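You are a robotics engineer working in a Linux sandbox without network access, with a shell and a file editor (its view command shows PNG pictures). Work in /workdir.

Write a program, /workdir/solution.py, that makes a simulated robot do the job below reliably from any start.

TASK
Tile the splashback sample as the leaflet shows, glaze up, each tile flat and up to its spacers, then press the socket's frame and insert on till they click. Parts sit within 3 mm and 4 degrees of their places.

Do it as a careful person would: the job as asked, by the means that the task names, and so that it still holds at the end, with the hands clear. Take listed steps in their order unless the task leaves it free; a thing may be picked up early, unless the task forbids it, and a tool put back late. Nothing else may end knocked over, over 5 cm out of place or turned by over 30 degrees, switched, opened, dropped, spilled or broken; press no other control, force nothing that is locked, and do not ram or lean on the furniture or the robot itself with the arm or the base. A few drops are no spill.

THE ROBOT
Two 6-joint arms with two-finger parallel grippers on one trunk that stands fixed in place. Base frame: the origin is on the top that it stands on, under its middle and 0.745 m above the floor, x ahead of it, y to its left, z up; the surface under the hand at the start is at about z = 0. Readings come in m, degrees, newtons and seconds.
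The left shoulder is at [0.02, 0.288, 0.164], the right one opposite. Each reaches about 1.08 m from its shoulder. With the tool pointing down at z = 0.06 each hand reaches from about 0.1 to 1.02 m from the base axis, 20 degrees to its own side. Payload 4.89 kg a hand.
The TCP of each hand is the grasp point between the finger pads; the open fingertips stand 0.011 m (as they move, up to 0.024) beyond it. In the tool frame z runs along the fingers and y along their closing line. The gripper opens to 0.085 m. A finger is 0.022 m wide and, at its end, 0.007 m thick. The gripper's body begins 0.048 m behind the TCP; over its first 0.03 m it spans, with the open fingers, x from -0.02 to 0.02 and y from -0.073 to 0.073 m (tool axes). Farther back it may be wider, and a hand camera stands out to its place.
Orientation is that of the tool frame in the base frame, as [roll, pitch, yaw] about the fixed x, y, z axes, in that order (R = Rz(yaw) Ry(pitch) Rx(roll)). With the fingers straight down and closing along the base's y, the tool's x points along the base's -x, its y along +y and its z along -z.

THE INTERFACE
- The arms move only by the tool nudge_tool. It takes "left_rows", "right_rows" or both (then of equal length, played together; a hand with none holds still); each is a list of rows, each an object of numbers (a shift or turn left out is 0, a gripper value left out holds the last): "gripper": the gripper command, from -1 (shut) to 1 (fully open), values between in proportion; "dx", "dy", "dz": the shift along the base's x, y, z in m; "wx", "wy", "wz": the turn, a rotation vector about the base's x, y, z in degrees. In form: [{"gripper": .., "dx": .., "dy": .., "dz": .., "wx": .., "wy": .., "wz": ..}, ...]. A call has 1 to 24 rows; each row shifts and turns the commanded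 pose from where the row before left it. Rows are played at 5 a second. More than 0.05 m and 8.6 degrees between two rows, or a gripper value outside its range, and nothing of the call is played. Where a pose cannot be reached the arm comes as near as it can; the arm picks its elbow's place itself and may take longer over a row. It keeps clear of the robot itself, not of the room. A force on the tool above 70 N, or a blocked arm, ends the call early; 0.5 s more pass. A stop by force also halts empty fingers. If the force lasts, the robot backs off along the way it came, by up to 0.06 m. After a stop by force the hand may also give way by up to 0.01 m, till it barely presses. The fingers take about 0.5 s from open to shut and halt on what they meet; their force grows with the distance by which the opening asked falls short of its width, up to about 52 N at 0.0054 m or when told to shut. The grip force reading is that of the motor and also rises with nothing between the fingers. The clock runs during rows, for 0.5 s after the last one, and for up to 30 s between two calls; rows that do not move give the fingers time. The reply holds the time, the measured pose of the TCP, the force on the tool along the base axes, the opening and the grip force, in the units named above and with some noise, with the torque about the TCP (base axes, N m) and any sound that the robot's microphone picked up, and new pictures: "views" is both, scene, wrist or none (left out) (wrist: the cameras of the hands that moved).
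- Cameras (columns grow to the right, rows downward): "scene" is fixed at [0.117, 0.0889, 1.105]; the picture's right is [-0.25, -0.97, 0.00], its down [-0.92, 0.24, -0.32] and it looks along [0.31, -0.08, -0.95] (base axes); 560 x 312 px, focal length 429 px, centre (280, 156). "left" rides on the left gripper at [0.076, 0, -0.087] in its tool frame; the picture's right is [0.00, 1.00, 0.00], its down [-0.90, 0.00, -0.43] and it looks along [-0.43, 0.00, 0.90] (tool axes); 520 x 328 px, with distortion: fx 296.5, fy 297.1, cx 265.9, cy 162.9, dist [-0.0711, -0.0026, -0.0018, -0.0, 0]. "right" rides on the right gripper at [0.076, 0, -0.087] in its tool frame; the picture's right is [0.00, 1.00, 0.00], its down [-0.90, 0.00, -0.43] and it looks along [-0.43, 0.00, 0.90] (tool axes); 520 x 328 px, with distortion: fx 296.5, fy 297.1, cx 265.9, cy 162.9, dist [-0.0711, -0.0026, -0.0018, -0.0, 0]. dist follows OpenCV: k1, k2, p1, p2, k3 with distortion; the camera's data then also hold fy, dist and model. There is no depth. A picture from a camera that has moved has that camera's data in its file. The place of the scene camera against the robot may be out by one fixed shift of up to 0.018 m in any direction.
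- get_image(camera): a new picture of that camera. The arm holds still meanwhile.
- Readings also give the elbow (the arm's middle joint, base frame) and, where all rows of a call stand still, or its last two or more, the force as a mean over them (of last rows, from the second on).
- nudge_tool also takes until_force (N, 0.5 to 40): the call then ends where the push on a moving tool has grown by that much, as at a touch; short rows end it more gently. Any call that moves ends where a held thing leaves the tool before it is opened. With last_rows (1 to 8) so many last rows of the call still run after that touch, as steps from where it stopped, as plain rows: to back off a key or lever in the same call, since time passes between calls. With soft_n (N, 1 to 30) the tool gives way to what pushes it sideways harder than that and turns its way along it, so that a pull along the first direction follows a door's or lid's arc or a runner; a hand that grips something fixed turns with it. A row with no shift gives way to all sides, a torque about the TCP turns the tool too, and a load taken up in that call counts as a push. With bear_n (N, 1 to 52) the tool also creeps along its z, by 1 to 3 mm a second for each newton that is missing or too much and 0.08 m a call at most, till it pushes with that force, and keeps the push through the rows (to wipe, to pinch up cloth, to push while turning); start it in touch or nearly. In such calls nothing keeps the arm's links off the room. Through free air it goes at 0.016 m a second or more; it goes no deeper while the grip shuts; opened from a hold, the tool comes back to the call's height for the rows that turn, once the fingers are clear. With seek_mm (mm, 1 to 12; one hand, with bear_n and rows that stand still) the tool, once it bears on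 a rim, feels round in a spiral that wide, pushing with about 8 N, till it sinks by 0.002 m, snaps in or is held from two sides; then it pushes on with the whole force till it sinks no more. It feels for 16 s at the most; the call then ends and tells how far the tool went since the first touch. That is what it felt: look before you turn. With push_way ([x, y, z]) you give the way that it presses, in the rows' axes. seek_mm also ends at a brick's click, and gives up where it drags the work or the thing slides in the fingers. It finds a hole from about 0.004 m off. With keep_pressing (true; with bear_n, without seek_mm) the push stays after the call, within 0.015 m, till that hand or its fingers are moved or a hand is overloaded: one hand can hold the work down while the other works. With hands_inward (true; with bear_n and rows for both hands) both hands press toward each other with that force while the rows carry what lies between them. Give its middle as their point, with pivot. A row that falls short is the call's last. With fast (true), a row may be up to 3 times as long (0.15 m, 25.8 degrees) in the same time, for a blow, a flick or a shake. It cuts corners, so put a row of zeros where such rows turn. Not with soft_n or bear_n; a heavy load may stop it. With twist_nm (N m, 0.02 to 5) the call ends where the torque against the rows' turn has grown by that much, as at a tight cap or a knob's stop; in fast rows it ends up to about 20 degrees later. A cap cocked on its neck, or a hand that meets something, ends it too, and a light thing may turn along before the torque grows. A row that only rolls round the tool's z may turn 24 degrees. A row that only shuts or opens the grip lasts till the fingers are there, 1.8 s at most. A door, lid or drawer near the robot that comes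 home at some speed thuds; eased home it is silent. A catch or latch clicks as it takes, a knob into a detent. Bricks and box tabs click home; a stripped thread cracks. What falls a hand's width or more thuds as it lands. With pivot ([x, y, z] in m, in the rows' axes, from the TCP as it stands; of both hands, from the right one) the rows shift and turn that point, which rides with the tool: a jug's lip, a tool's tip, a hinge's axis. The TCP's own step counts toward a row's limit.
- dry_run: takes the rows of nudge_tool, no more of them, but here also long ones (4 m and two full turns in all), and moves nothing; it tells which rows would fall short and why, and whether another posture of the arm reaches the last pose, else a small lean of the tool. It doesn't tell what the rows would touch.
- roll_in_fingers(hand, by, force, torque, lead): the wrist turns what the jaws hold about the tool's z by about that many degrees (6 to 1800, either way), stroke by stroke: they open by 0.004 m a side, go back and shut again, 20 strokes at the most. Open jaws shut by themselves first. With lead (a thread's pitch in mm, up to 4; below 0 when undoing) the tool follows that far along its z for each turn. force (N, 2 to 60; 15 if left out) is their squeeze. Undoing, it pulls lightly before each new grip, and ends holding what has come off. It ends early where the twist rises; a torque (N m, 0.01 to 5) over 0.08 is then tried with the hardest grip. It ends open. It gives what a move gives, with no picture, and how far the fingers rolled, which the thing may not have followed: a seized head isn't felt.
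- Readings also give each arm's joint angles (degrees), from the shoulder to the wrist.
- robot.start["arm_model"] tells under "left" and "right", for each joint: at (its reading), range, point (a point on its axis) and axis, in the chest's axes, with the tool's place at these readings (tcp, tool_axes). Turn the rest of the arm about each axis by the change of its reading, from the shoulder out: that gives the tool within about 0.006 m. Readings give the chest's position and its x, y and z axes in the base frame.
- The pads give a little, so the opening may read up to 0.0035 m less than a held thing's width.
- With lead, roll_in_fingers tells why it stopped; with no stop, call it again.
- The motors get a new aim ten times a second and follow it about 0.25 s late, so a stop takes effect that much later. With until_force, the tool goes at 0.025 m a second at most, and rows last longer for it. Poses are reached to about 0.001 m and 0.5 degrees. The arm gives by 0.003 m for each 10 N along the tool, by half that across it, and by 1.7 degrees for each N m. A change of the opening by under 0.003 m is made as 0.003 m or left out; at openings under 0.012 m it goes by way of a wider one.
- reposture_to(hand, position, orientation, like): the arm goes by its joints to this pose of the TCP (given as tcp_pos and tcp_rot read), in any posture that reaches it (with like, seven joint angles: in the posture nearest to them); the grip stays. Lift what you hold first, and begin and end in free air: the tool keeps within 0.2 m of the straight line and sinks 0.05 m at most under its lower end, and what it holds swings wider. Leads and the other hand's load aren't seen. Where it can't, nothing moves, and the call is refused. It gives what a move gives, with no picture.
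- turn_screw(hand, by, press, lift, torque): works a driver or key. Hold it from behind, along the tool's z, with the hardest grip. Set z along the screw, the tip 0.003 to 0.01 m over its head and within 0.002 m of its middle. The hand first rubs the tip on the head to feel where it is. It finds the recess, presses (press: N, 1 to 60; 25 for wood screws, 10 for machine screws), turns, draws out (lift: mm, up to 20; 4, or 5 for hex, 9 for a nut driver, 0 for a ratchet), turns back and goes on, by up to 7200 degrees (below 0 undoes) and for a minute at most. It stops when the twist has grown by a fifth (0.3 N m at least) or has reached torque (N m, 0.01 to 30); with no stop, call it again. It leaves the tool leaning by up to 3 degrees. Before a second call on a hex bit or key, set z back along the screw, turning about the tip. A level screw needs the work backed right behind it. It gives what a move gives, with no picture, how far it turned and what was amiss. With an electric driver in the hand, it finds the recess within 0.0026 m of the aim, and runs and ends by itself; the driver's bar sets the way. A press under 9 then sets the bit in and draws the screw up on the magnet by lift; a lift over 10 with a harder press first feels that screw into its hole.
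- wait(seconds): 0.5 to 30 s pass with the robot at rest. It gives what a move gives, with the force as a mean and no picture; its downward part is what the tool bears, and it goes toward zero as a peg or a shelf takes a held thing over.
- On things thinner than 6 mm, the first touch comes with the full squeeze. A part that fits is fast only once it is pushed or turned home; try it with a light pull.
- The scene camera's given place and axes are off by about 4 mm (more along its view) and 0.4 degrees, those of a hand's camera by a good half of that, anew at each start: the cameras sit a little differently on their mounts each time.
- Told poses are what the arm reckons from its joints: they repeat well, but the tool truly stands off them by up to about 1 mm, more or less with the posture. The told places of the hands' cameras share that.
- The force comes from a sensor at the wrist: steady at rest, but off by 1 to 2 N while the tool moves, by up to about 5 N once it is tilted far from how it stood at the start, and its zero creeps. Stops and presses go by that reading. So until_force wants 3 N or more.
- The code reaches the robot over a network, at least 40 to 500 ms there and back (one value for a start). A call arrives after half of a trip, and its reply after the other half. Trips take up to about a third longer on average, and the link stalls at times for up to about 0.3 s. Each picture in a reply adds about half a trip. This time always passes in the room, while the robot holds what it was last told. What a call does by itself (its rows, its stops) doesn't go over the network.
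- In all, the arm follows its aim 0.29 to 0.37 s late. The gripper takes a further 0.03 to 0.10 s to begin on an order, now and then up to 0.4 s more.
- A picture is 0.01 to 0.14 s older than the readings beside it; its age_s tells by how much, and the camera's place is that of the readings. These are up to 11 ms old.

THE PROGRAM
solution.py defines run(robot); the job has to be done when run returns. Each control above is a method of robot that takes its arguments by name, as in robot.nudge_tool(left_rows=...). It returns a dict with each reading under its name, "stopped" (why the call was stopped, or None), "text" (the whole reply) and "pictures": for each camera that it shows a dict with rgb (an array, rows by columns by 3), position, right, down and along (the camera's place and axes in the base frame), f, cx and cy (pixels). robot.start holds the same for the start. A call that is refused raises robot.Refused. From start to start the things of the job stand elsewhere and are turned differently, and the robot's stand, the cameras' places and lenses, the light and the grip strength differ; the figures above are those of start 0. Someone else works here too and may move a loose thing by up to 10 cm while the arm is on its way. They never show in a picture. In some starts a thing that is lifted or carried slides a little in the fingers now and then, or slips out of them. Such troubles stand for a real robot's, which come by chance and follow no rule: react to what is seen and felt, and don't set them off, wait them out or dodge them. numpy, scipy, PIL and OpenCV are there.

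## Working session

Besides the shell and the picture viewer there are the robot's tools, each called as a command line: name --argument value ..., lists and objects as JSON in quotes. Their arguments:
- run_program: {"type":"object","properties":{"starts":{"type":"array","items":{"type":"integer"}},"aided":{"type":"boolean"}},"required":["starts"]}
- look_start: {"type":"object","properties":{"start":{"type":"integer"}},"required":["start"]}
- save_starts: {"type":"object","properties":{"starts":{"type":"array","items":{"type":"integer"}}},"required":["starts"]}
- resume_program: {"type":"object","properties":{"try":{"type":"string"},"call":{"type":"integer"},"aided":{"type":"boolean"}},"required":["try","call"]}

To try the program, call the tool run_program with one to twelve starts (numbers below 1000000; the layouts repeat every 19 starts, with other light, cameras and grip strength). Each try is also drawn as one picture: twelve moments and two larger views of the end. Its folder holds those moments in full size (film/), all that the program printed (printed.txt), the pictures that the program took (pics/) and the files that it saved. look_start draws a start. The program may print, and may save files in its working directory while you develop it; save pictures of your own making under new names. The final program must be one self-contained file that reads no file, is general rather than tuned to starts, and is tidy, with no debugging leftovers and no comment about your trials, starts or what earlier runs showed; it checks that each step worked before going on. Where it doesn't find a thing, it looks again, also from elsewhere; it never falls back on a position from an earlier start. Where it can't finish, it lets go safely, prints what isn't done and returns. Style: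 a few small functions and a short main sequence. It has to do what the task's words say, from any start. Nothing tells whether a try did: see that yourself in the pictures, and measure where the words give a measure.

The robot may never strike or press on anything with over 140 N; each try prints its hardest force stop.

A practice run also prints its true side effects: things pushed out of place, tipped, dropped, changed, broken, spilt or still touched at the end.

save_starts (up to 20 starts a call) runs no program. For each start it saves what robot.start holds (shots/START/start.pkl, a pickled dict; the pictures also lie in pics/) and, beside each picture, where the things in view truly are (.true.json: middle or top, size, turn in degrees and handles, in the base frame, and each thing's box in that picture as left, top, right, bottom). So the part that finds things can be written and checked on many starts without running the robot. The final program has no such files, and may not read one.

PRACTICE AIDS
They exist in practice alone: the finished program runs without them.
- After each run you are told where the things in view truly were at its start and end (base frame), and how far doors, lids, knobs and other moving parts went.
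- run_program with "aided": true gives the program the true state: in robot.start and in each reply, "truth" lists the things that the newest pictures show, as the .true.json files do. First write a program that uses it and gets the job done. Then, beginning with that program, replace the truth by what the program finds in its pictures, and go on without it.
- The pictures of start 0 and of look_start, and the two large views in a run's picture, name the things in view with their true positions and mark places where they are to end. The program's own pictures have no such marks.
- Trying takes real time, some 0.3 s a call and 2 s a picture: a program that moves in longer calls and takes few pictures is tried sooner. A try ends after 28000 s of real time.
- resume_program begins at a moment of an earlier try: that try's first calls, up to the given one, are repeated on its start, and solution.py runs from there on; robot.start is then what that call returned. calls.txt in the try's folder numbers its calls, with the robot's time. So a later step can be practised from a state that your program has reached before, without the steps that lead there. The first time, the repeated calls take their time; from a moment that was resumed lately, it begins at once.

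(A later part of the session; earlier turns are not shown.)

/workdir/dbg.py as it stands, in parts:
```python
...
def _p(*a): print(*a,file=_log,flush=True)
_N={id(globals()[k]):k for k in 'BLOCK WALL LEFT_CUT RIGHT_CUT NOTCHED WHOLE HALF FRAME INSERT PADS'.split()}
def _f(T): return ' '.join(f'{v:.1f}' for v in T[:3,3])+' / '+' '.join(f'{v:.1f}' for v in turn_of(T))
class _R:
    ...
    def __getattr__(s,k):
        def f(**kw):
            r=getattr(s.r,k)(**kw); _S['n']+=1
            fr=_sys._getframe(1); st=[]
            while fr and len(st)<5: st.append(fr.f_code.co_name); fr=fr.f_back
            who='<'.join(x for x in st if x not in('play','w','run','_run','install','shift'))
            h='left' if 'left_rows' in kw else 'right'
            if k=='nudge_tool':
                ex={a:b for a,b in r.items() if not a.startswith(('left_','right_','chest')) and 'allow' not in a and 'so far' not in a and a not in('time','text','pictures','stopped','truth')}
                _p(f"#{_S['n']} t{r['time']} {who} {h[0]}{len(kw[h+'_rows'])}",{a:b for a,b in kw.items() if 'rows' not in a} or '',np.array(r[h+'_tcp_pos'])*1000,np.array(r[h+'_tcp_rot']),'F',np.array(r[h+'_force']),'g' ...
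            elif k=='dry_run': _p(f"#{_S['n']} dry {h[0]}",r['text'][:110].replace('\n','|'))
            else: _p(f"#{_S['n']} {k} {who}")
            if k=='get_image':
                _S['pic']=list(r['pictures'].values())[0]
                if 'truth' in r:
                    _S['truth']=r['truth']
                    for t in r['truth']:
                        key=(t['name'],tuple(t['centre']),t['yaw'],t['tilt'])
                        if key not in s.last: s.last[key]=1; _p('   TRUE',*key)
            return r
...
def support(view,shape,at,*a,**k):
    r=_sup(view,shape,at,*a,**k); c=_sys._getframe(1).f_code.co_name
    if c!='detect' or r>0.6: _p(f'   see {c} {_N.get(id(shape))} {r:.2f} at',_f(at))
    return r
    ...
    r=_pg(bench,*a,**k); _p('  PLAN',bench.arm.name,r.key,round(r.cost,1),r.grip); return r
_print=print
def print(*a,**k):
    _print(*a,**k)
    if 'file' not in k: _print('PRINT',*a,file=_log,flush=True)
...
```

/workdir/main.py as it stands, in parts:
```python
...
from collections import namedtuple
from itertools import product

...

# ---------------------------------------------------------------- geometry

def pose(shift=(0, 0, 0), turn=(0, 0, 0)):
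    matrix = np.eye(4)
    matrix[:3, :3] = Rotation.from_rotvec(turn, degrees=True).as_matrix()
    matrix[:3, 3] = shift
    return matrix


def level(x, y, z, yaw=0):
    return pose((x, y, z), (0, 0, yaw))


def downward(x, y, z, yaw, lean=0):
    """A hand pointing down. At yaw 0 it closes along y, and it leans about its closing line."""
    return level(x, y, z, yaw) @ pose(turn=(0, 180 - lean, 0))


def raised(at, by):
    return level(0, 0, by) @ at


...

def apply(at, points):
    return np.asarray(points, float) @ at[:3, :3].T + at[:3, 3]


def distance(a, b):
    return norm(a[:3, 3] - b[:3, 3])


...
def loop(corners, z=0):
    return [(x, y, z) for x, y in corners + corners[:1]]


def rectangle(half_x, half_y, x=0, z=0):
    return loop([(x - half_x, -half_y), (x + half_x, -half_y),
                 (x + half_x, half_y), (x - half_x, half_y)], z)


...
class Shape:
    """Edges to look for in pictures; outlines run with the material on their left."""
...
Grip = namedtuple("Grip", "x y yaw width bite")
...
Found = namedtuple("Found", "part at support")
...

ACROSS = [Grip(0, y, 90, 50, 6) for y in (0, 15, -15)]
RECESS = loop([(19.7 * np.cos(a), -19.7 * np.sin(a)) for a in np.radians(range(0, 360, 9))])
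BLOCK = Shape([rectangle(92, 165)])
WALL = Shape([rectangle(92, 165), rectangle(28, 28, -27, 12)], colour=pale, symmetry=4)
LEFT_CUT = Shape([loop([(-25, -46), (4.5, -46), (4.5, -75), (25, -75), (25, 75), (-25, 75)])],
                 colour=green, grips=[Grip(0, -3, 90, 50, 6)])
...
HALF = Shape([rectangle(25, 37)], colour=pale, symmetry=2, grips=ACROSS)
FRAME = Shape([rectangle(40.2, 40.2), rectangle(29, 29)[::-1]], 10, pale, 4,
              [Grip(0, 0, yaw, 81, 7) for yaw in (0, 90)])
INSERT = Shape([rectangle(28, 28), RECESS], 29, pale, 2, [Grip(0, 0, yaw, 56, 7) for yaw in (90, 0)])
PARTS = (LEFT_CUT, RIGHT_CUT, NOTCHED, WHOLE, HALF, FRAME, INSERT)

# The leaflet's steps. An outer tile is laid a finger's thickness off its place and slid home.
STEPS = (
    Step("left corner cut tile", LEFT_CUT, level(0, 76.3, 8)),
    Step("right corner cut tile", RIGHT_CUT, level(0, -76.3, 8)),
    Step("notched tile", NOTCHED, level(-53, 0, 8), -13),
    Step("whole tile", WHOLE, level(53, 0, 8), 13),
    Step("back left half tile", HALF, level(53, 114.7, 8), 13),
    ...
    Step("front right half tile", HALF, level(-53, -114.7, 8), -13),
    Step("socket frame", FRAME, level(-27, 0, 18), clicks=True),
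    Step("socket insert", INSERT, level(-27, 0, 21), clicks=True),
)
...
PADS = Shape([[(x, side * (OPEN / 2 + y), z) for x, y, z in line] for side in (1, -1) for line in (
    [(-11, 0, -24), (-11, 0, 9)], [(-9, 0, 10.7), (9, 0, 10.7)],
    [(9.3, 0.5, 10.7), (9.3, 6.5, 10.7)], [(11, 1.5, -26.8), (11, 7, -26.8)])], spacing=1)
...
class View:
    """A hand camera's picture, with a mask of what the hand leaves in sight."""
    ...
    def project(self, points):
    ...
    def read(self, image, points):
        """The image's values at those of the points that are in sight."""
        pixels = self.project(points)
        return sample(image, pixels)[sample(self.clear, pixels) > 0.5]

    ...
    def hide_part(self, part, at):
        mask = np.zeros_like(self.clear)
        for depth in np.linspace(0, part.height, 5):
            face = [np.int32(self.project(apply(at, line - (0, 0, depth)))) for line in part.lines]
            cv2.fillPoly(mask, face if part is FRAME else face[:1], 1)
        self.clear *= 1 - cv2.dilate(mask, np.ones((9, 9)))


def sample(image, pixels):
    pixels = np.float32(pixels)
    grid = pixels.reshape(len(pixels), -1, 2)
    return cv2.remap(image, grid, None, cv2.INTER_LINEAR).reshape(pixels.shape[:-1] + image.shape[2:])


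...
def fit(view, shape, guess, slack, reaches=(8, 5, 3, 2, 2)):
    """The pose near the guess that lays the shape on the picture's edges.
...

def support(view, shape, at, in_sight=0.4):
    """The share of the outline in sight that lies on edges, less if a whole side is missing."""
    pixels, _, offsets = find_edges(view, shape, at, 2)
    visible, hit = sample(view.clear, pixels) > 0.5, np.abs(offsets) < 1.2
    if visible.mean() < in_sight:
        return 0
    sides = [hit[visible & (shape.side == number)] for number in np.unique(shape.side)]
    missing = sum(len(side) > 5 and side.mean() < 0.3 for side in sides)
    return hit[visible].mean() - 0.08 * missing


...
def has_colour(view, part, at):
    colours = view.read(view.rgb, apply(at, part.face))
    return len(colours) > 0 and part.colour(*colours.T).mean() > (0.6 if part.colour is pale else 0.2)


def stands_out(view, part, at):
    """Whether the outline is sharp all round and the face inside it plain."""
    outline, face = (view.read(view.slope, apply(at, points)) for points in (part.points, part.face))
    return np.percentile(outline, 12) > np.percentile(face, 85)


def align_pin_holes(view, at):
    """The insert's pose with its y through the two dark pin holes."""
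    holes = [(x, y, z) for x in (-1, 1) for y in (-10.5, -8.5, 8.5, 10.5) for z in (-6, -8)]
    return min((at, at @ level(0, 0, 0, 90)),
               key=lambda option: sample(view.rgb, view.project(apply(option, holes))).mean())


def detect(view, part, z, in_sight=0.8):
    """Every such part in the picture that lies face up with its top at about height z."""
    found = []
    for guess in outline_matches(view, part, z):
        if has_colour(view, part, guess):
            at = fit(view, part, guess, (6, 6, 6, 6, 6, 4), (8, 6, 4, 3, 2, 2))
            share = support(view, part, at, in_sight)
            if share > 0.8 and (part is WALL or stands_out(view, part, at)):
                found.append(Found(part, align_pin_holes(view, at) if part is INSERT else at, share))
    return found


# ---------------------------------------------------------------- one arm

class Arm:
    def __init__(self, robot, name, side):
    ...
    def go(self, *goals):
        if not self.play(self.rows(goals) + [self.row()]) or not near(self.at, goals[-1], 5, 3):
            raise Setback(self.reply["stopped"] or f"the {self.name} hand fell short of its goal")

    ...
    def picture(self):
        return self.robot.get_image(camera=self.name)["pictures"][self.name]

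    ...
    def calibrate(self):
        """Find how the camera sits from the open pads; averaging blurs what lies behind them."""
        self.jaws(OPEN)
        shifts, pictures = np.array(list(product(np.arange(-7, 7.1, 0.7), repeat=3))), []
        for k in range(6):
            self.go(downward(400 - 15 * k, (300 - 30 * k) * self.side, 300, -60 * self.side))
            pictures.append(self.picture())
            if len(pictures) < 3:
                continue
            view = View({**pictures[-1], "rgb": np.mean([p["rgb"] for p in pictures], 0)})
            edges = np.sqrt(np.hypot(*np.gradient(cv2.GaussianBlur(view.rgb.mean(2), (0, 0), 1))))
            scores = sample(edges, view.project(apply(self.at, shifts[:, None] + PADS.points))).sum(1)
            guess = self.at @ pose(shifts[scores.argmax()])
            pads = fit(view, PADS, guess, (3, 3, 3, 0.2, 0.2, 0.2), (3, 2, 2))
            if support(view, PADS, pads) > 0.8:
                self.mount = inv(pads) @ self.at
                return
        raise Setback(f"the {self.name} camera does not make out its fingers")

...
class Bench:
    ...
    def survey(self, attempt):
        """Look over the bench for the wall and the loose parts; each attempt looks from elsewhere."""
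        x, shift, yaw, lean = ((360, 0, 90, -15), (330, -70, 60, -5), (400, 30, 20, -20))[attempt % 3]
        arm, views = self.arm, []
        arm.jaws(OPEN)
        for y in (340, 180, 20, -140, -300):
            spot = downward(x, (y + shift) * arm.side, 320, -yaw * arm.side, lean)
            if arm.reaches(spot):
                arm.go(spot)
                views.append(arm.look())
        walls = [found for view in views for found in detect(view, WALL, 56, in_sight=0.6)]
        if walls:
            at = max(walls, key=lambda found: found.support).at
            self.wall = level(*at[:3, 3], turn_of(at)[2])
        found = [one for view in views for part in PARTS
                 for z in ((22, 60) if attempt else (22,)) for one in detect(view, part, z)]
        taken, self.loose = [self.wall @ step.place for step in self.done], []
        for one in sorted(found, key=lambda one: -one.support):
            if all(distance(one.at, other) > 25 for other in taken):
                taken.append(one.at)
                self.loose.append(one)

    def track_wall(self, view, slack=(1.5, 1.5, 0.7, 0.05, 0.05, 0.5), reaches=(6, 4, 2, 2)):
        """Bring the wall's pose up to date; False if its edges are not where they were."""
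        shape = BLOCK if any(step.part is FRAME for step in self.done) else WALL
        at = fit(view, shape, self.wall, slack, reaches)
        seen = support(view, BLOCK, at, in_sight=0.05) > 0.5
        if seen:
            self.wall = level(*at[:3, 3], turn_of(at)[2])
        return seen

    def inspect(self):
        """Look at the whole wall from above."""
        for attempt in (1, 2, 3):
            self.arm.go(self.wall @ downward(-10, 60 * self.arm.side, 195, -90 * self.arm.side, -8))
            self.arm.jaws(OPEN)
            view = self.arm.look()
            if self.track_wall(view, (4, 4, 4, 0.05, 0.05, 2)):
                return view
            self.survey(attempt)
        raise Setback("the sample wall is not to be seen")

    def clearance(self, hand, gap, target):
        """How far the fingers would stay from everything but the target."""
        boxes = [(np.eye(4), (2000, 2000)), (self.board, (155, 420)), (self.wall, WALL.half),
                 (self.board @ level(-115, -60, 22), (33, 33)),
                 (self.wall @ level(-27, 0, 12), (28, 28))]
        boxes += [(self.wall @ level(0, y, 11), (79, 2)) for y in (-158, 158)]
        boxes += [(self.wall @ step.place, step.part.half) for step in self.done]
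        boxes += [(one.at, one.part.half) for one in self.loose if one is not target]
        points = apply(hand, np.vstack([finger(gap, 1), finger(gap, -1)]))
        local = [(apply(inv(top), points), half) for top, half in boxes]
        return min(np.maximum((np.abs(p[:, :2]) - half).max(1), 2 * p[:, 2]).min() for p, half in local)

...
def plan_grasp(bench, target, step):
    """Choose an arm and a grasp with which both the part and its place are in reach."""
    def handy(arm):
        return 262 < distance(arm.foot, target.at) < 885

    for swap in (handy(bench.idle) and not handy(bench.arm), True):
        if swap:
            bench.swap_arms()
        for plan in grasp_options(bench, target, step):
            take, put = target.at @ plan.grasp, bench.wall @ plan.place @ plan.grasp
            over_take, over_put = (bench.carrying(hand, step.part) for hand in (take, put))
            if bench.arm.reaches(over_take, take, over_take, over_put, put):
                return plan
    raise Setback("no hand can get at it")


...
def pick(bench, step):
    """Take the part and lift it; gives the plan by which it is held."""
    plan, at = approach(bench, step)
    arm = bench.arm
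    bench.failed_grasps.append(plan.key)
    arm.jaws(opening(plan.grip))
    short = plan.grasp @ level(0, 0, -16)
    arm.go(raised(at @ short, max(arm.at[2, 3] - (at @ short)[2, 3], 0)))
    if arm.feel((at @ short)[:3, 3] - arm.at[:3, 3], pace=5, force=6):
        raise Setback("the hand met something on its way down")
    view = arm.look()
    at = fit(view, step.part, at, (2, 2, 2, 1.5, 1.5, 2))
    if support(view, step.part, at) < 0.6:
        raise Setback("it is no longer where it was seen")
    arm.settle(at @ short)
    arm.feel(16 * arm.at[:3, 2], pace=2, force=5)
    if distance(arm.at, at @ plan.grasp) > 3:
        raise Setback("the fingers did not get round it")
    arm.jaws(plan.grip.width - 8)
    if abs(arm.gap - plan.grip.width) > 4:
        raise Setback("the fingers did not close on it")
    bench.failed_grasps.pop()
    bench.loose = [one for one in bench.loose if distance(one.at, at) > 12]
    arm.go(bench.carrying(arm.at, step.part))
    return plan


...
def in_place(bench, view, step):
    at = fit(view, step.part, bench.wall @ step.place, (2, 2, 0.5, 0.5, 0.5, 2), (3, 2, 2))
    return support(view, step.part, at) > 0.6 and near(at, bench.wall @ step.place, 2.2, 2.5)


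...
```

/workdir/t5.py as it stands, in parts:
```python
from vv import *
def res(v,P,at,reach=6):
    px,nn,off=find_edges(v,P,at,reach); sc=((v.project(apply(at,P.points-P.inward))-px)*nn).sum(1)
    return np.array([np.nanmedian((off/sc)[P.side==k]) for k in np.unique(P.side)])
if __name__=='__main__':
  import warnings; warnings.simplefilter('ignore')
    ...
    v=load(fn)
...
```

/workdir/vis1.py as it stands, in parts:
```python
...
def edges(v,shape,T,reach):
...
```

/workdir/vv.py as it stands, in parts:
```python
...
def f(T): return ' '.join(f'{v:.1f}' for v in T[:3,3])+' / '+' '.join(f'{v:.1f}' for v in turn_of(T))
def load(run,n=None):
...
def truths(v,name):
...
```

```bash
cd /workdir && python3 - <<'EOF'
s=open('main.py').read()
def sub(a,b,new):
    global s
    i=s.index(a); j=s.index(b,i); s=s[:i]+new+s[j:]
def rep(a,b):
    global s
    assert a in s,a; s=s.replace(a,b)
sub('ACROSS = [','FRAME = Shape','''BOX = level(-24.5, 0, 12)
ACROSS = [Grip(0, y, 90, 50, 6) for y in (0, 15, -15)]
RECESS = loop([(19.7 * np.cos(a), -19.7 * np.sin(a)) for a in np.radians(range(0, 360, 9))])
BLOCK = Shape([rectangle(92, 165)])
WALL = Shape([rectangle(92, 165), apply(BOX, rectangle(28, 28)), apply(BOX, rectangle(25, 25))],
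             colour=pale, symmetry=4)
LEFT_CUT = Shape([loop([(-25, -47), (5, -47), (5, -75), (25, -75), (25, 75), (-25, 75)], -1)],
                 colour=green, grips=[Grip(0, -3, 90, 50, 6)])
RIGHT_CUT = Shape([loop([(-25, -75), (25, -75), (25, 75), (5, 75), (5, 47), (-25, 47)], -1)],
                  colour=green, grips=[Grip(0, 3, 90, 50, 6)])
NOTCHED = Shape([loop([(-25, -75), (25, -75), (25, -30), (-1, -30), (-1, 30), (25, 30), (25, 75),
                       (-25, 75)], -1)],
                colour=teal, grips=[Grip(-13, y, 90, 24, 6) for y in (0, 12, -12)])
WHOLE = Shape([rectangle(25, 75, -1)], colour=teal, symmetry=2, grips=ACROSS)
HALF = Shape([rectangle(25, 37, -1)], colour=pale, symmetry=2, grips=ACROSS)
''')
sub('def rectangle','# ------','''def rectangle(half_x, half_y, z=0):
    return loop([(-half_x, -half_y), (half_x, -half_y), (half_x, half_y), (-half_x, half_y)], z)


''')
rep('''def apply(at, points):''','''def tilt_of(at):
    return np.degrees(np.arccos(np.clip(at[2, 2], -1, 1)))


def levelled(at):
    return level(*at[:3, 3], np.degrees(np.arctan2(at[1, 0] - at[0, 1], at[0, 0] + at[1, 1])))


def apply(at, points):''')
rep('FRAME, level(-27, 0, 18)','FRAME, raised(BOX, 6)'); rep('INSERT, level(-27, 0, 21)','INSERT, raised(BOX, 9)')
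rep('level(0, 76.3, 8)','level(0, 76.6, 8)'); rep('level(0, -76.3, 8)','level(0, -76.6, 8)')
rep('''                 (self.board @ level(-115, -60, 22), (33, 33)),
                 (self.wall @ level(-27, 0, 12), (28, 28))]
        boxes += [(self.wall @ level(0, y, 11), (79, 2)) for y in (-158, 158)]''','''                 (self.board @ level(-115, -60, 22), (33, 33)), (self.wall @ BOX, (28, 28))]
        boxes += [(self.wall @ at, TRIM.half) for at in TRIMS]''')
rep('BLOCK = Shape([rectangle(92, 165)])\n','''BLOCK = Shape([rectangle(92, 165)])
TRIM, TRIMS = Shape([rectangle(80, 1.5)], 9), (level(0, 156.5, 9), level(0, -156.5, 9))
''')
rep('''def support(view''','''def best_shift(view, shape, guess, spans, step=0.7):
    """The guess, shifted within these spans to where its outline lies on the sharpest edges."""
    shifts = np.array(list(product(*(np.arange(-span, span + 0.1, step) for span in spans))))
    pixels = view.project(apply(guess, shifts[:, None] + shape.points))
    return guess @ pose(shifts[sample(np.sqrt(view.slope) * view.clear, pixels).sum(1).argmax()])


def support(view''')
sub('def stands_out','def align_pin_holes','''def likeness(view, part, at, in_sight=0.4):
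    """The outline's support, if it is sharp all round a plain face of the part's colour; else 0."""
    share = support(view, part, at, in_sight)
    if not share or not has_colour(view, part, at):
        return 0
    outline, face = (view.read(view.slope, apply(at, points)) for points in (part.points, part.face))
    return share * (part is WALL or np.percentile(outline, 12) > np.percentile(face, 85))


''')
sub('            at = fit(view, part, guess, (6, 6','# ------','''            at = fit(view, part, guess, (6, 6, 6, 6, 6, 4), (8, 6, 4, 3, 2, 2))
            if tilt_of(at) < max(distance(at, view.camera) / 70, 3):
                at = fit(view, part, levelled(at), (3, 3, 3, 0.01, 0.01, 2), (3, 2, 2))
            share = likeness(view, part, at, in_sight)
            if share > 0.75:
                found.append(Found(part, align_pin_holes(view, at) if part is INSERT else at, share))
    return found


''')
sub('        shifts, pictures = np.array','            if support(view, PADS','''        pictures = []
        for k in range(6):
            self.go(downward(400 - 15 * k, (300 - 30 * k) * self.side, 300, -60 * self.side))
            pictures.append(self.picture())
            if len(pictures) < 3:
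                continue
            view = View({**pictures[-1], "rgb": np.mean([p["rgb"] for p in pictures], 0)})
            guess = best_shift(view, PADS, self.at, (7, 7, 7))
            pads = fit(view, PADS, guess, (3, 3, 3, 0.2, 0.2, 0.2), (3, 2, 2))
''')
rep('((360, 0, 90, -15), (330, -70, 60, -5), (400, 30, 20, -20))','((340, 0, 90, -15), (330, -60, 60, -5), (400, 30, 20, -20))')
rep('(340, 180, 20, -140, -300)','(350, 200, 50, -100, -250)')
sub('            at = max(walls','        taken, self.loose','''            self.wall = levelled(max(walls, key=lambda found: found.support).at)
        wanted = {step.part for step in STEPS[len(self.done):]}
        found = [one for view in views for part in wanted
                 for z in ((22, 60) if attempt else (22,)) for one in detect(view, part, z)]
''')
rep('PARTS = (LEFT_CUT, RIGHT_CUT, NOTCHED, WHOLE, HALF, FRAME, INSERT)\n','')
sub('    def track_wall','    def inspect','''    def track_wall(self, view, span=1.4):
        """Bring the wall's pose up to date; False if its edges are not about where they were."""
        view = copy(view)
        for part, at in [(TRIM, at) for at in TRIMS] + [(s.part, s.place) for s in self.done if s.clicks]:
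            view.hide_part(part, self.wall @ at)
        guess = best_shift(view, WALL, self.wall, (span, span, 0))
        at = fit(view, WALL, guess, (1.5, 1.5, span / 2, 0.01, 0.01, span / 3), (3, 2, 2))
        seen = support(view, BLOCK, at, in_sight=0.05) > 0.5
        if seen:
            self.wall = levelled(at)
        return seen

''')
rep('self.clear *= 1 - cv2.dilate','self.clear = self.clear * (1 - cv2.dilate'); rep('np.ones((9, 9)))','np.ones((9, 9))))')
rep('from itertools','from copy import copy\nfrom itertools')
rep('self.track_wall(view, (4, 4, 4, 0.05, 0.05, 2))','self.track_wall(view, span=7)')
rep('if support(view, step.part, at) < 0.6:','if likeness(view, step.part, at) < 0.6:')
rep('(2, 2, 2, 1.5, 1.5, 2))','(2, 2, 2, 0.1, 0.1, 2))')
rep('return support(view, step.part, at) > 0.6','return likeness(view, step.part, at) > 0.6')
sub('    def handy(arm):','        if swap:','''    def awkwardness(arm):
        return distance(arm.foot, target.at) + 1000 * (distance(arm.foot, target.at) < 262)

    for swap in (awkwardness(bench.idle) < awkwardness(bench.arm) - 250, True):
''')
open('main.py','w').write(s)
d=open('dbg.py').read()
d=d.replace("    if c!='detect' or r>0.6: _p(","    if c=='likeness': c=_sys._getframe(2).f_code.co_name+'<'+_sys._getframe(3).f_code.co_name\n    if 'detect' not in c or (r>0.6 and 'approach' in c): _p(")
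d=d.replace("_print=print","""_sv=Bench.survey
def _survey(s,*a):
    _sv(s,*a)
    for o in s.loose: _p('  LOOSE',_N[id(o.part)],round(o.support,2),_f(o.at))
Bench.survey=_survey
_print=print""")
d=d.replace("'install','shift')","'install','shift','_lk','_survey','picture','prepare')").replace("and 'allow' not in a","and 'allow' not in a and 'stopped' not in a")
open('dbg.py','w').write(d)
EOF
cat main.py dbg.py > solution.py; python3 t5.py; python3 - <<'EOF'
from vv import *
v=load('009',35)
class B: wall=level(424,64,57); done=[]
b=B(); print(Bench.track_wall(b,v,7),f(b.wall))
for n,P in ((41,LEFT_CUT),(73,RIGHT_CUT),(95,NOTCHED)): print([(f(o.at),o.support) for o in detect(load('009',n),P,20,.6)])
EOF
```

```text
True 427.2 62.6 54.8 / 0.0 0.0 -0.1
[('474.7 364.6 23.2 / -0.0 -0.0 -0.1', np.float64(1.0)), ('474.8 392.6 22.6 / -0.0 0.0 179.8', np.float64(0.7927272727272727))]
[('474.8 -245.7 23.5 / -0.0 0.0 -0.1', np.float64(0.995))]
[('390.4 -245.6 23.6 / -0.0 -0.0 -0.1', np.float64(0.9955555555555555))]Traceback (most recent call last):
  File "/workdir/t5.py", line 14, in <module>
    at=fit(v,P,T,(3,3,3,.05,.05,2),(8,6,4,3)); print(v.fn[-4:],name[:8],f(inv(T)@at),res(v,P,at),round(support(v,P,at),2),stands_out(v,P,at))
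                                                                                                                          ^^^^^^^^^^
NameError: name 'stands_out' is not defined
```

run_program --starts '[0]' --aided true

```text
start 0: the program ran to its end; ended at 670 s after 446 calls; force stops 0; side effects: none; picture: runs/010_start0/film.png
truly, at the start (base frame, m): sample wall block middle [0.428, 0.06, 0.04], turned -90.0 degrees; left corner cut tile middle [0.475, 0.365, 0.02], turned -90.0 degrees; right corner cut tile middle [0.475, -0.245, 0.02], turned -90.0 degrees; whole tile middle [0.39, 0.365, 0.02], turned -90.0 degrees; notched tile middle [0.39, -0.245, 0.02], turned -90.0 degrees; half tile middle [0.305, 0.42, 0.02], turned -90.0 degrees; half tile middle [0.305, 0.31, 0.02], turned -90.0 degrees; half tile middle [0.305, -0.19, 0.02], turned -90.0 degrees; half tile middle [0.305, -0.3, 0.02], turned -90.0 degrees; socket frame middle [0.256, 0.134, 0.014], turned -80.0 degrees; socket insert middle [0.211, -0.074, 0.019], turned -92.0 degrees; splashback leaflet middle [0.649, 0.097, 0.133], turned -89.0 degrees; tiling kit board middle [0.385, 0.06, 0.016], turned -90.0 degrees
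truly, at the end (base frame, m): sample wall block middle [0.428, 0.06, 0.04], turned -90.0 degrees; left corner cut tile middle [0.428, 0.137, 0.06], turned -90.0 degrees; right corner cut tile middle [0.428, -0.017, 0.06], turned -90.0 degrees; whole tile middle [0.48, 0.06, 0.06], turned -90.0 degrees; notched tile middle [0.376, 0.061, 0.06], turned -90.0 degrees; half tile middle [0.376, 0.174, 0.06], turned -90.0 degrees; half tile middle [0.48, -0.054, 0.06], turned -90.0 degrees; half tile middle [0.305, -0.3, 0.02], turned -90.0 degrees; socket frame middle [0.256, 0.134, 0.014], turned -80.0 degrees; socket insert middle [0.211, -0.074, 0.019], turned -91.0 degrees; tiling kit board middle [0.385, 0.06, 0.016], turned -90.0 degrees; splashback leaflet middle [0.649, 0.097, 0.133], turned -89.0 degrees
back right half tile: it no longer sits in the fingers
front right half tile: it is no longer where it was seen
front right half tile: it is no longer where it was seen
front right half tile: it is no longer where it was seen
front right half tile: no hand can get at it
front right half tile: it is no longer where it was seen
Stopped: gave up on the front right half tile
Not done: front right half tile, socket frame, socket insert
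```

```bash
cd /workdir && L=runs/010_start0/log.txt; n=$(grep -n "PLAN.*notched" $L | tail -1 | cut -d: -f1); sed -n "$((n+8)),$((n+52))p" $L | cut -c1-190; grep -E "CHECK|PRINT|cpu" $L
```

```text
   see pick<install NOTCHED 0.91 at 390.6 -244.5 24.3 / -0.0 -0.0 -0.1
#124 t189.9 go<settle<pick r2  [ 378.4 -244.1   57.3] [179.9   0.2 -90.2] F [0.  0.  0.7] g 33.2 0.1  
#125 t191.0 settle<pick r2  [ 377.4 -243.9   58.3] [179.9   0.2 -90.2] F [0.  0.2 0.5] g 33.2 0.0  
#126 t192.2 settle<pick r2  [ 376.9 -244.7   58.5] [179.9   0.2 -90.2] F [-0.1  0.   0.5] g 33.2 0.1  
#127 t193.4 settle<pick r2  [ 376.9 -244.7   58.5] [179.9   0.2 -90.2] F [0.3 0.  0.3] g 33.2 0.0  
#128 t194.6 settle<pick r2  [ 378.1 -245.1   58.3] [179.9   0.2 -90.2] F [-0.4 -0.3  0.7] g 33.2 0.0  
#129 t197.1 feel<pick r9 {'until_force': 5} [ 378.3 -244.3   42.1] [179.9   0.2 -90.2] F [-0.9  0.   0.8] g 33.2 0.1  
#130 t199.2 jaws<pick r2  [ 378.1 -244.3   42.1] [179.9   0.2 -90.2] F [-0.3 -0.2  0.6] g 23.9 51.1  
#131 t200.5 go<pick r3  [ 378.1 -244.3  105.5] [179.9   0.2 -90.2] F [-0.3 -0.3 -1. ] g 23.9 50.9  
#132 t203.1 go<lay r9  [350.1  59.5 105.1] [-179.9    0.2  -89.7] F [ 0.  -0.1 -0.7] g 23.9 51.1  
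#133 get_image look<see_held<lay
   TRUE notched tile (0.363, 0.059, 0.083) -90.0 0
   see see_held NOTCHED 0.96 at 363.5 59.6 87.5 / -0.1 -0.3 0.1
   see track_wall BLOCK 1.00 at 428.6 60.8 55.6 / -0.0 0.0 -0.1
#134 t204.5 go<settle<lay r2  [349.4  60.7 105.7] [180.    0.1 -90.2] F [-0.2  0.  -0.9] g 23.9 50.9  
#135 t205.7 settle<lay r2  [349.5  60.6 105.7] [180.    0.1 -90.2] F [-0.2 -0.4 -0.9] g 23.9 50.9  
#136 t206.9 settle<lay r2  [349.4  60.7 105.4] [-180.     0.1  -89.7] F [-0.1 -0.5 -0.9] g 23.9 51.1  
#137 t212.1 feel<lay r23 {'until_force': 4} [349.1  60.8  82. ] [-180.     0.2  -89.7] F [-1.1  0.2  0.8] g 23.9 49.9 STOP row 23 (right hand): touch th 
#138 get_image look<see_held<lay
   TRUE notched tile (0.362, 0.06, 0.06) -90.0 0
   see see_held NOTCHED 0.98 at 362.3 61.2 64.4 / -1.4 -0.0 0.0
   see track_wall BLOCK 0.00 at 428.6 60.9 56.1 / -0.0 -0.0 0.1
#139 t213.9 jaws<lay r2  [348.6  60.8  82.2] [180.    0.3 -89.7] F [-2.9  0.   1.2] g 27.6 0.0  
#140 t215.1 lay r2  [348.9  60.9 102.4] [180.    0.3 -89.7] F [-0.1  0.7 -0.1] g 28.0 0.1  
#141 t216.5 jaws<slide_home r2  [348.9  60.9 102.3] [180.    0.3 -89.7] F [0.2 0.4 0.3] g 0.0 41.8  
#142 t217.7 go<settle<slide_home r2  [326.9  60.6  98.1] [179.9  -0.2 -90.2] F [0.1 0.  0.3] g 0.0 41.5  
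#143 t219.7 feel<slide_home r6 {'until_force': 5} [326.8  60.3  82. ] [179.9  -0.2 -90.2] F [-0.3  0.1  0.7] g 0.0 41.3  
#144 t224.6 feel<slide_home r23 {'until_force': 5} [344.5  60.8  82.5] [179.8  -0.2 -90.2] F [-2.1  0.1 -0.2] g 0.0 41.3 STOP row 21 (right hand): touch th 
#145 t225.5 slide_home r1  [340.9  60.6  82.2] [179.9  -0.2 -90.2] F [-0.2 -0.1  0.7] g 0.0 41.8  
#146 t226.7 slide_home r2  [340.6  60.6 101.8] [179.9  -0.2 -90.2] F [0.  0.5 0.4] g 0.0 41.7  
#147 t228.8 go<inspect r6  [418.5   0.3 251.3] [-180.    -8.   -89.9] F [0.3 0.1 0.2] g 0.0 42.0  
#148 t230.5 jaws<inspect r2  [418.5   0.4 251.2] [-180.    -8.   -89.9] F [-0.2  0.3  0.1] g 85.3 0.0  
#149 get_image look<inspect
   TRUE notched tile (0.376, 0.061, 0.06) -90.0 0
   see track_wall BLOCK 1.00 at 429.1 59.7 55.4 / -0.0 0.0 -0.1
   see in_place<in_place NOTCHED 0.97 at 376.5 61.1 63.2 / -0.3 -0.1 -0.4
  CHECK notched tile True 0.4 1.3 -0.3 / -0.3 -0.1 -0.3
#150 t236.5 go<park<swap_arms<plan_grasp r24  [ 219.6 -794.4  329.8] [179.8   0.  134.8] F [0.1 0.  0.7] g 85.3 0.1  
#151 t240.3 go<park<swap_arms<plan_grasp r15  [-270.4 -681.4  329.5] [179.9   0.2  60.3] F [-0.2 -0.7  0.1] g 85.3 0.2  
#152 t245.9 go<unpark<swap_arms<plan_grasp l24  [452.6 552.2 330. ] [-180.    -0.1  177.2] F [-0.5  0.3 -0.1] g 85.3 0.2  
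#153 t248.3 go<unpark<swap_arms<plan_grasp l8  [460.9 286.5 329.7] [-180.    -0.1  139.9] F [-0.7  0.9  0.1] g 85.3 0.0  
#154 t250.7 go<inspect<swap_arms<plan_grasp l8  [419.1 120.1 250.7] [179.9  -7.9  90.2] F [0.8 0.8 0.6] g 85.3 0.1  
#155 t251.8 jaws<inspect<swap_arms<plan_grasp l2  [419.1 120.3 250.8] [179.9  -7.8  90.2] F [0.7 0.9 0.5] g 85.3 0.1  
#156 get_image look<inspect<swap_arms
   see track_wall BLOCK 1.00 at 427.2 59.7 55.2 / -0.0 0.0 -0.1
  CHECK left corner cut tile True 0.3 -0.3 -0.3 / -0.0 -0.0 0.5
  CHECK right corner cut tile True 0.1 -0.1 -0.2 / 0.1 -0.0 -0.1
  CHECK notched tile True 0.4 1.3 -0.3 / -0.3 -0.1 -0.3
  CHECK whole tile True -0.3 0.3 -0.2 / -0.3 0.4 -0.0
  CHECK back left half tile True -0.5 -0.1 -0.3 / -0.0 0.1 -0.0
  CHECK front left half tile True 0.6 -0.3 -0.3 / -0.3 -0.1 0.1
PRINT back right half tile: it no longer sits in the fingers
  CHECK back right half tile False 0.9 -0.5 -0.1 / -0.0 -0.0 -0.0
  CHECK back right half tile True -0.5 0.2 -0.1 / -0.0 0.0 0.3
PRINT front right half tile: it is no longer where it was seen
  CHECK front right half tile False 0.6 1.7 -0.1 / -0.0 -0.1 0.1
PRINT front right half tile: it is no longer where it was seen
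  CHECK front right half tile False 0.4 -0.4 0.2 / 0.0 0.0 -0.0
PRINT front right half tile: it is no longer where it was seen
  CHECK front right half tile False 0.6 1.4 0.2 / 0.0 0.1 -0.0
PRINT front right half tile: no hand can get at it
  CHECK front right half tile False 0.7 2.4 0.1 / -0.8 0.0 -0.0
PRINT front right half tile: it is no longer where it was seen
PRINT Stopped: gave up on the front right half tile
PRINT Not done: front right half tile, socket frame, socket insert
cpu 50.470946526
```

```bash
cd /workdir && L=runs/010_start0/log.txt; n=$(grep -n "no longer sits" $L | head -1 | cut -d: -f1); sed -n "$((n-14)),$((n+3))p" $L | cut -c1-170; echo; n=$(grep -n "no longer where" $L | head -1 | cut -d: -f1); sed -n "$((n-22)),$((n))p" $L | cut -c1-170
```

```text
#268 t435.1 go<settle<pick r2  [ 305.7 -189.3   54.7] [180.   0. -90.] F [-1.2 -0.3  0.3] g 58.8 0.0  
#269 t437.7 feel<pick r9 {'until_force': 5} [ 306.  -189.1   38.4] [180.   0. -90.] F [-0.7 -0.6  0.1] g 58.8 0.1  
#270 t439.7 jaws<pick r2  [ 306.  -189.2   38.4] [180.   0. -90.] F [-0.8 -0.8  0.4] g 50.0 50.9  
#271 t441.1 go<pick r3  [ 305.  -189.2  106.2] [180.   0. -90.] F [-1.1  0.1 -0.2] g 50.0 50.8  
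#272 t443.3 go<lay r7  [495.6 -54.4 105.4] [180.   0. -90.] F [-0.6 -1.  -0.1] g 50.0 50.6  
#273 get_image look<see_held<lay
   TRUE half tile (0.496, -0.055, 0.087) -90.0 0
   see see_held HALF 1.00 at 495.8 -54.3 90.4 / -0.3 0.9 0.1
   see track_wall BLOCK 1.00 at 428.2 60.7 54.9 / 0.0 -0.0 -0.0
#274 t444.7 go<settle<lay r2  [494.1 -54.3 105.1] [-179.     0.1  -90.4] F [-1.  -0.1 -0.4] g 50.0 50.8  
#275 t446.6 feel<lay r24 {'until_force': 4} [493.5 -54.2  96.4] [-179.     0.1  -90.4] F [-0.5 -0.3  0.2] g 42.0 0.3 STOP row 8 (right hand): the held thing left the tool
#276 get_image look<see_held<lay
   TRUE half tile (0.503, -0.055, 0.06) -91.0 0
   see see_held HALF 0.17 at 495.4 -53.1 85.9 / -2.8 -0.5 0.2
PRINT back right half tile: it no longer sits in the fingers
#277 t448.0 jaws<let_go r2  [493.6 -54.2  96. ] [-179.     0.1  -90.4] F [-0.5 -0.6  0.2] g 47.2 0.1  
#278 t449.4 let_go r3  [493.2 -54.2 150.6] [-179.     0.1  -90.4] F [-0.6  0.   0.6] g 47.2 0.0  
#279 t450.8 jaws<survey r2  [493.2 -54.2 150.6] [-179.     0.1  -90.4] F [-0.5 -0.1  0.6] g 85.3 0.1  

#332 t526.5 jaws<inspect r2  [418.    0.4 250.2] [-179.9   -8.   -90.4] F [-0.4 -0.1 -0.2] g 85.3 0.0  
#333 get_image look<inspect
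   TRUE half tile (0.48, -0.054, 0.06) -90.0 0
   TRUE socket insert (0.211, -0.074, 0.019) -91.0 14
   see track_wall BLOCK 1.00 at 429.0 60.0 55.3 / -0.0 0.0 -0.1
   see in_place<in_place HALF 1.00 at 481.4 -54.6 63.2 / -0.0 0.0 0.2
  CHECK back right half tile True -0.5 0.2 -0.1 / -0.0 0.0 0.3
#334 dry r every row is in reach
  PLAN right ('front right half tile', 0, 0) 11.7 Grip(x=0, y=0, yaw=90, width=50, bite=6)
#335 t528.9 go<approach<pick r6  [373.6 -58.8 105.6] [179.7   0.1 -90. ] F [-0.4 -0.5  0.5] g 85.3 0.1  
#336 get_image look<approach<pick
   see detect<approach HALF 0.88 at 376.7 -60.3 70.4 / -4.2 0.9 0.5
#337 dry r every row is in reach
  PLAN right ('front right half tile', 0, 0) 2.9 Grip(x=0, y=0, yaw=90, width=50, bite=6)
#338 t530.6 go<approach<pick r2  [377.  -58.7 105.2] [179.3  -4.2 -89.5] F [-1.   0.3  0.3] g 85.3 0.0  
#339 get_image look<approach<pick
   see detect<approach HALF 0.99 at 377.2 -59.3 72.1 / 0.0 -0.0 0.1
#340 dry r every row is in reach
  PLAN right ('front right half tile', 0, 0) 0.4 Grip(x=0, y=0, yaw=90, width=50, bite=6)
#341 t532.2 go<approach<pick r2  [377.6 -59.9 105.2] [179.9  -0.1 -90. ] F [-0.9 -0.1  0.4] g 85.3 0.0  
#342 get_image look<approach<pick
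   see detect<approach HALF 0.98 at 377.2 -59.5 71.7 / 0.0 -0.0 -0.0
PRINT front right half tile: it is no longer where it was seen
```

```bash
cd /workdir && cat > t7.py <<'EOF'
from vv import *
import re
run=sys.argv[1]
class B: pass
for fn in glob.glob(f'runs/{run}*/log.txt'):
  k=0
  for line in open(fn):
    if 'CHECK' in line and 'True' in line: k+=1
    m=re.match(r'#(\d+) get_image look<(see_held|inspect)',line)
    if not m: continue
    v=load(fn[:-7]+f'v{int(m[1]):04d}.pkl'); W=truths(v,'sample wall block')
    if not W: continue
    W=W[0]; out=[]
    for d in ((0,0,-.5),(2,2,-.5),(-2,-2,0),(2,-2,-1),(-2,2,-.5)):
        b=B(); b.done=STEPS[:k]; b.wall=W@level(*d)
        out.append((inv(W)@b.wall)[:3,3] if Bench.track_wall(b,v,2.8) else [np.nan]*3)
    out=np.array(out); print(m[1],m[2][:3],k,int(v.d['at'][2,3]),np.median(out,0),np.ptp(out,axis=0),end=' | ' )
EOF
python3 t7.py 010; grep -A1 "look<see_held" runs/010_start0/log.txt | grep -o "^#[0-9]*" | tr -d '#' | tr '\n' ','; python3 vv.py 3 1 010:133,138,149,273,333,342
```

```text
37 ins 0 250 [-0.8 -0.2 -1.1] [0.  0.1 0. ] | 53 see 0 105 [-0.6  2.  -1.1] [0.  5.4 0. ] | 57 see 0 80 [-0.5 -1.  -0.8] [0. 0. 0.] | 60 see 0 105 [-0.7 -0.6 -1.1] [0.  3.6 0. ] | 67 see 0 80 [-0.5 -0.8 -0.8] [0. 0. 0.] | 70 see 0 105 [-0.6  2.1 -1.1] [0.  8.7 0. ] | 76 see 0 80 [-0.6 -0.7 -0.9] [0. 0. 0.] | 79 see 0 105 [-0.5  2.1 -1. ] [0.  6.6 0. ] | 82 see 0 80 [-0.4 -0.8 -0.8] [0. 0. 0.] | 87 ins 0 250 [-0.6 -0.2 -1. ] [0.  0.1 0.1] | 94 ins 1 249 [ 1.2 -0.  -0.7] [0. 0. 0.] | 107 see 1 104 [ 0.3 -2.2 -0.4] [0.  5.5 0. ] | 111 see 1 81 [ 0.3  0.7 -0. ] [0.  3.1 0. ] | 116 ins 1 251 [ 1.  -0.2 -0.6] [0. 0. 0.] | 133 see 2 105 [-0.2  0.5  0.7] [0.5 0.2 0.8] | 138 see 2 82 [0.4 0.7 0.3] [0.6 2.9 0.8] | 149 ins 2 251 [ 1.1 -0.3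 -0.6] [0.  0.1 0. ] | 156 ins 3 250 [-0.8 -0.3 -0.8] [0.  0.1 0. ] | 172 see 3 104 [nan nan nan] [nan nan nan] | 175 see 3 78 [-0.3 -0.2 -0.5] [0.4 0.2 0.5] | 187 ins 3 250 [-0.7 -0.1 -1.1] [0. 0. 0.] | 203 see 4 104 [-0.8 -0.1 -0.5] [0. 0. 0.] | 209 see 4 79 [-0.3 -0.2 -0.5] [0.1 0.1 0.5] | 224 ins 4 250 [-0.6 -0.2 -1.1] [0. 0. 0.] | 231 ins 5 250 [ 1.4  0.1 -0.7] [0.  0.1 0. ] | 244 see 5 105 [nan nan nan] [nan nan nan] | 248 see 5 81 [ 0.4  0.8 -0.5] [0.2 1.3 1.1] | 260 ins 5 251 [ 1.2 -0.2 -0.6] [0.  0.1 0. ] | 273 see 6 105 [ 0.2  0.7 -1.1] [0. 0. 0.] | 276 see 6 96 [ 0.4  0.8 -0.9] [0. 0. 0.] | 297 ins 6 250 [ 1.2  0.  -0.8] [0. 0. 0.] | 310 see 6 105 [ 0.4  0.7 -0.8] [0. 0. 0.] | 313 see 6 79 [ 0.6  0.9 -0.8] [0.  0.  0.1] | 316 see 6 105 [ 0.6  0.7 -0.7] [0. 0. 0.] | 320 see 6 78 [ 0.4  0.8 -0.7] [0.3 0.3 1. ] | 333 ins 6 250 [ 1.  -0.  -0.7] [0.  0.1 0.1] | 363 ins 7 250 [ 1.  -0.1 -0.5] [0. 0. 0.] | 387 ins 7 249 [ 1.1 -0.2 -0.6] [0. 0. 0.] | 411 ins 7 251 [ 1.2 -0.  -0.5] [0.  0.2 0.1] | 418 ins 7 251 [-0.6 -0.2 -0.8] [0. 0. 0.] | 439 ins 7 250 [-0.7 -0.2 -0.9] [0.  0.2 0.1] | 53,57,60,67,70,76,79,82,107,111,133,138,172,175,203,209,244,248,273,276,310,313,316,320,
```

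View /workdir/v/a.png

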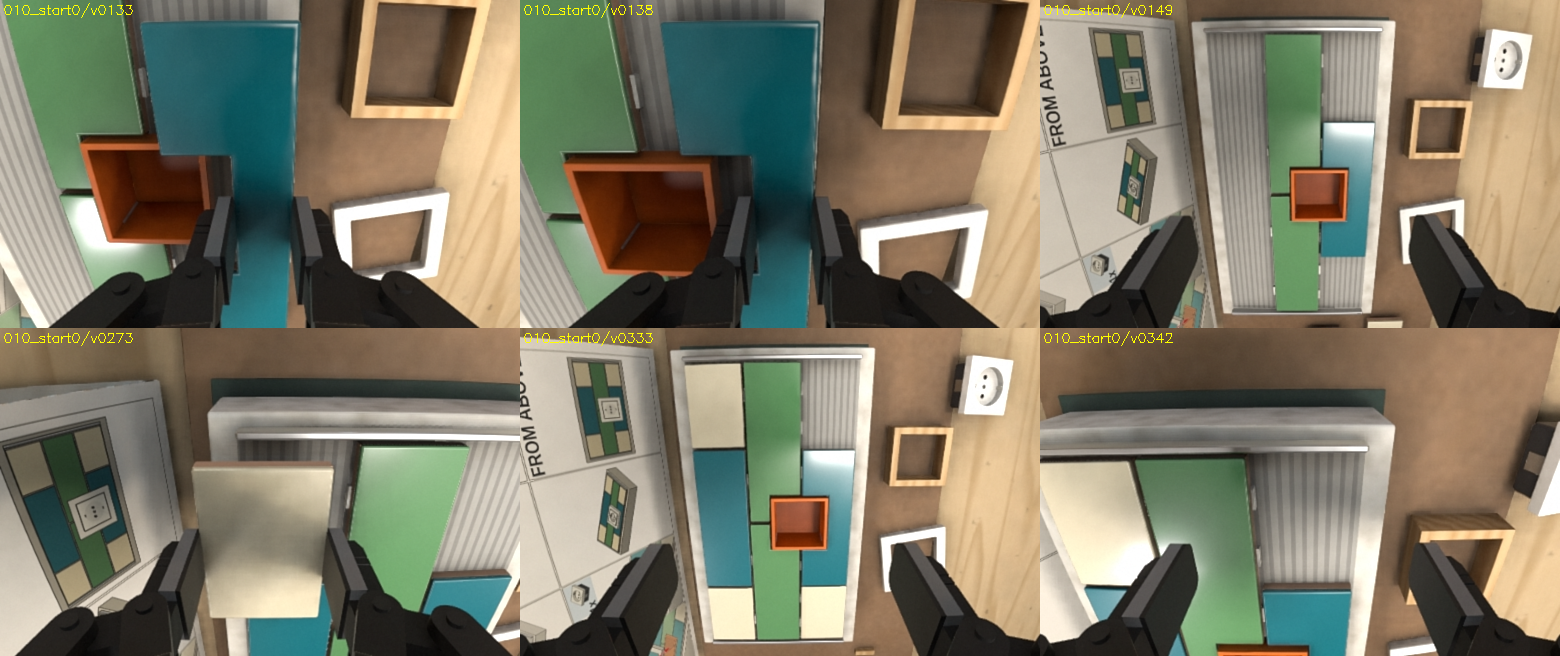

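```bash
cd /workdir && L=runs/010_start0/log.txt; sed -n "/^#52 /,/^#68 /p" $L | cut -c1-150; sed -n "/^#310 /,/^#314 /p" $L | cut -c1-150; python3 vv.py 3 1 010:53,57,82,172,244,313
```

```text
#52 t75.4 go<lay l7  [427.5 133.7 105. ] [179.7   0.   89.8] F [ 0.6  0.3 -0.9] g 50.0 51.6  
#53 get_image look<see_held<lay
   TRUE left corner cut tile (0.428, 0.137, 0.086) -90.0 1
   see see_held LEFT_CUT 0.91 at 427.4 135.9 88.2 / -1.0 -0.1 -0.3
   see track_wall BLOCK 1.00 at 427.3 59.8 54.8 / -0.0 -0.0 -0.2
#54 t76.8 go<settle<lay l2  [427.7 134.2 104.3] [180.   -1.2  89.8] F [ 0.7  0.3 -0.9] g 50.0 50.9  
#55 t78.0 settle<lay l2  [427.8 134.2 104.4] [180.   -1.1  89.8] F [ 0.6  0.2 -0.9] g 50.0 50.5  
#56 t83.4 feel<lay l24 {'until_force': 4} [428.  134.5  80.1] [179.9  -0.7  89.7] F [0.4 0.7 0.1] g 50.0 50.4 STOP row 23 (left hand): touch the 
#57 get_image look<see_held<lay
   TRUE left corner cut tile (0.428, 0.138, 0.061) -90.0 1
   see see_held LEFT_CUT 1.00 at 428.3 138.0 64.8 / -0.1 0.6 -0.4
   see track_wall BLOCK 1.00 at 427.4 58.9 55.2 / -0.0 0.0 -0.1
#58 t84.8 go<lay l2  [427.6 134.  105.3] [179.8  -1.2  89.7] F [ 0.5 -0.2 -0.8] g 50.0 50.7  
#59 t86.0 go<lay l2  [427.1 132.4 105. ] [179.4  -0.5  90.2] F [ 0.2  0.  -1.3] g 50.0 51.1  
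#60 get_image look<see_held<lay
   TRUE left corner cut tile (0.427, 0.136, 0.086) -90.0 1
   see see_held LEFT_CUT 0.92 at 427.2 135.2 88.6 / -0.5 -0.1 0.1
   see track_wall BLOCK 1.00 at 427.2 58.2 54.9 / -0.0 0.0 -0.2
#61 t87.5 go<settle<lay l2  [427.8 131.2 105. ] [179.3  -1.   90.2] F [ 0.   0.2 -1.1] g 50.0 50.7  
#62 t88.6 settle<lay l2  [427.8 131.2 105.1] [179.3  -1.   90.2] F [ 0.2  0.2 -1.1] g 50.0 50.8  
#63 t89.8 settle<lay l2  [427.1 132.5 104.8] [179.3  -1.   90.2] F [ 0.   0.4 -0.3] g 50.0 50.8  
#64 t91.0 settle<lay l2  [427.1 132.5 104.8] [179.3  -1.   90.2] F [ 0.   0.3 -0.4] g 50.0 51.2  
#65 t92.2 settle<lay l2  [427.1 132.4 104.8] [179.3  -1.   90.2] F [ 0.1  0.3 -0.3] g 50.0 51.0  
#66 t97.5 feel<lay l24 {'until_force': 4} [427.7 131.4  80.1] [179.3  -0.9  90.2] F [0.  0.8 0.3] g 50.0 50.7 STOP row 23 (left hand): touch the 
#67 get_image look<see_held<lay
   TRUE left corner cut tile (0.428, 0.135, 0.061) -90.0 1
   see see_held LEFT_CUT 0.98 at 428.2 135.2 64.9 / 0.0 -0.3 0.1
   see track_wall BLOCK 1.00 at 427.4 59.2 55.2 / -0.0 0.0 -0.2
#68 t98.9 go<lay l2  [427.6 131.4 105.1] [179.4  -1.   90.2] F [-0.1  0.3 -1. ] g 50.0 50.9  
#310 get_image look<see_held<lay
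   TRUE half tile (0.495, -0.055, 0.087) -91.0 4
   see see_held HALF 0.90 at 495.0 -56.3 92.0 / -1.5 -1.3 -1.0
   see track_wall BLOCK 1.00 at 428.4 60.7 55.2 / -0.0 0.0 -0.1
#311 t489.2 go<settle<lay r2  [494.3 -53.  105.1] [178.8   1.2 -89.1] F [-0.2 -0.4  0. ] g 50.0 50.9  
#312 t494.7 feel<lay r24 {'until_force': 4} [494.8 -52.8  79.9] [179.    1.4 -89.1] F [-0.5 -0.4  0.3] g 50.0 50.8 STOP row 24 (right hand): touch th 
#313 get_image look<see_held<lay
   TRUE half tile (0.495, -0.052, 0.061) -89.0 2
   see see_held HALF 0.97 at 495.1 -50.9 65.6 / -2.2 0.3 0.5
   see track_wall BLOCK 1.00 at 428.6 60.9 55.1 / -0.0 0.0 -0.1
#314 t496.1 go<lay r2  [494.7 -53.2 104.8] [179.    1.4 -89.1] F [-0.4 -0.3 -0.8] g 50.0 50.7  
```

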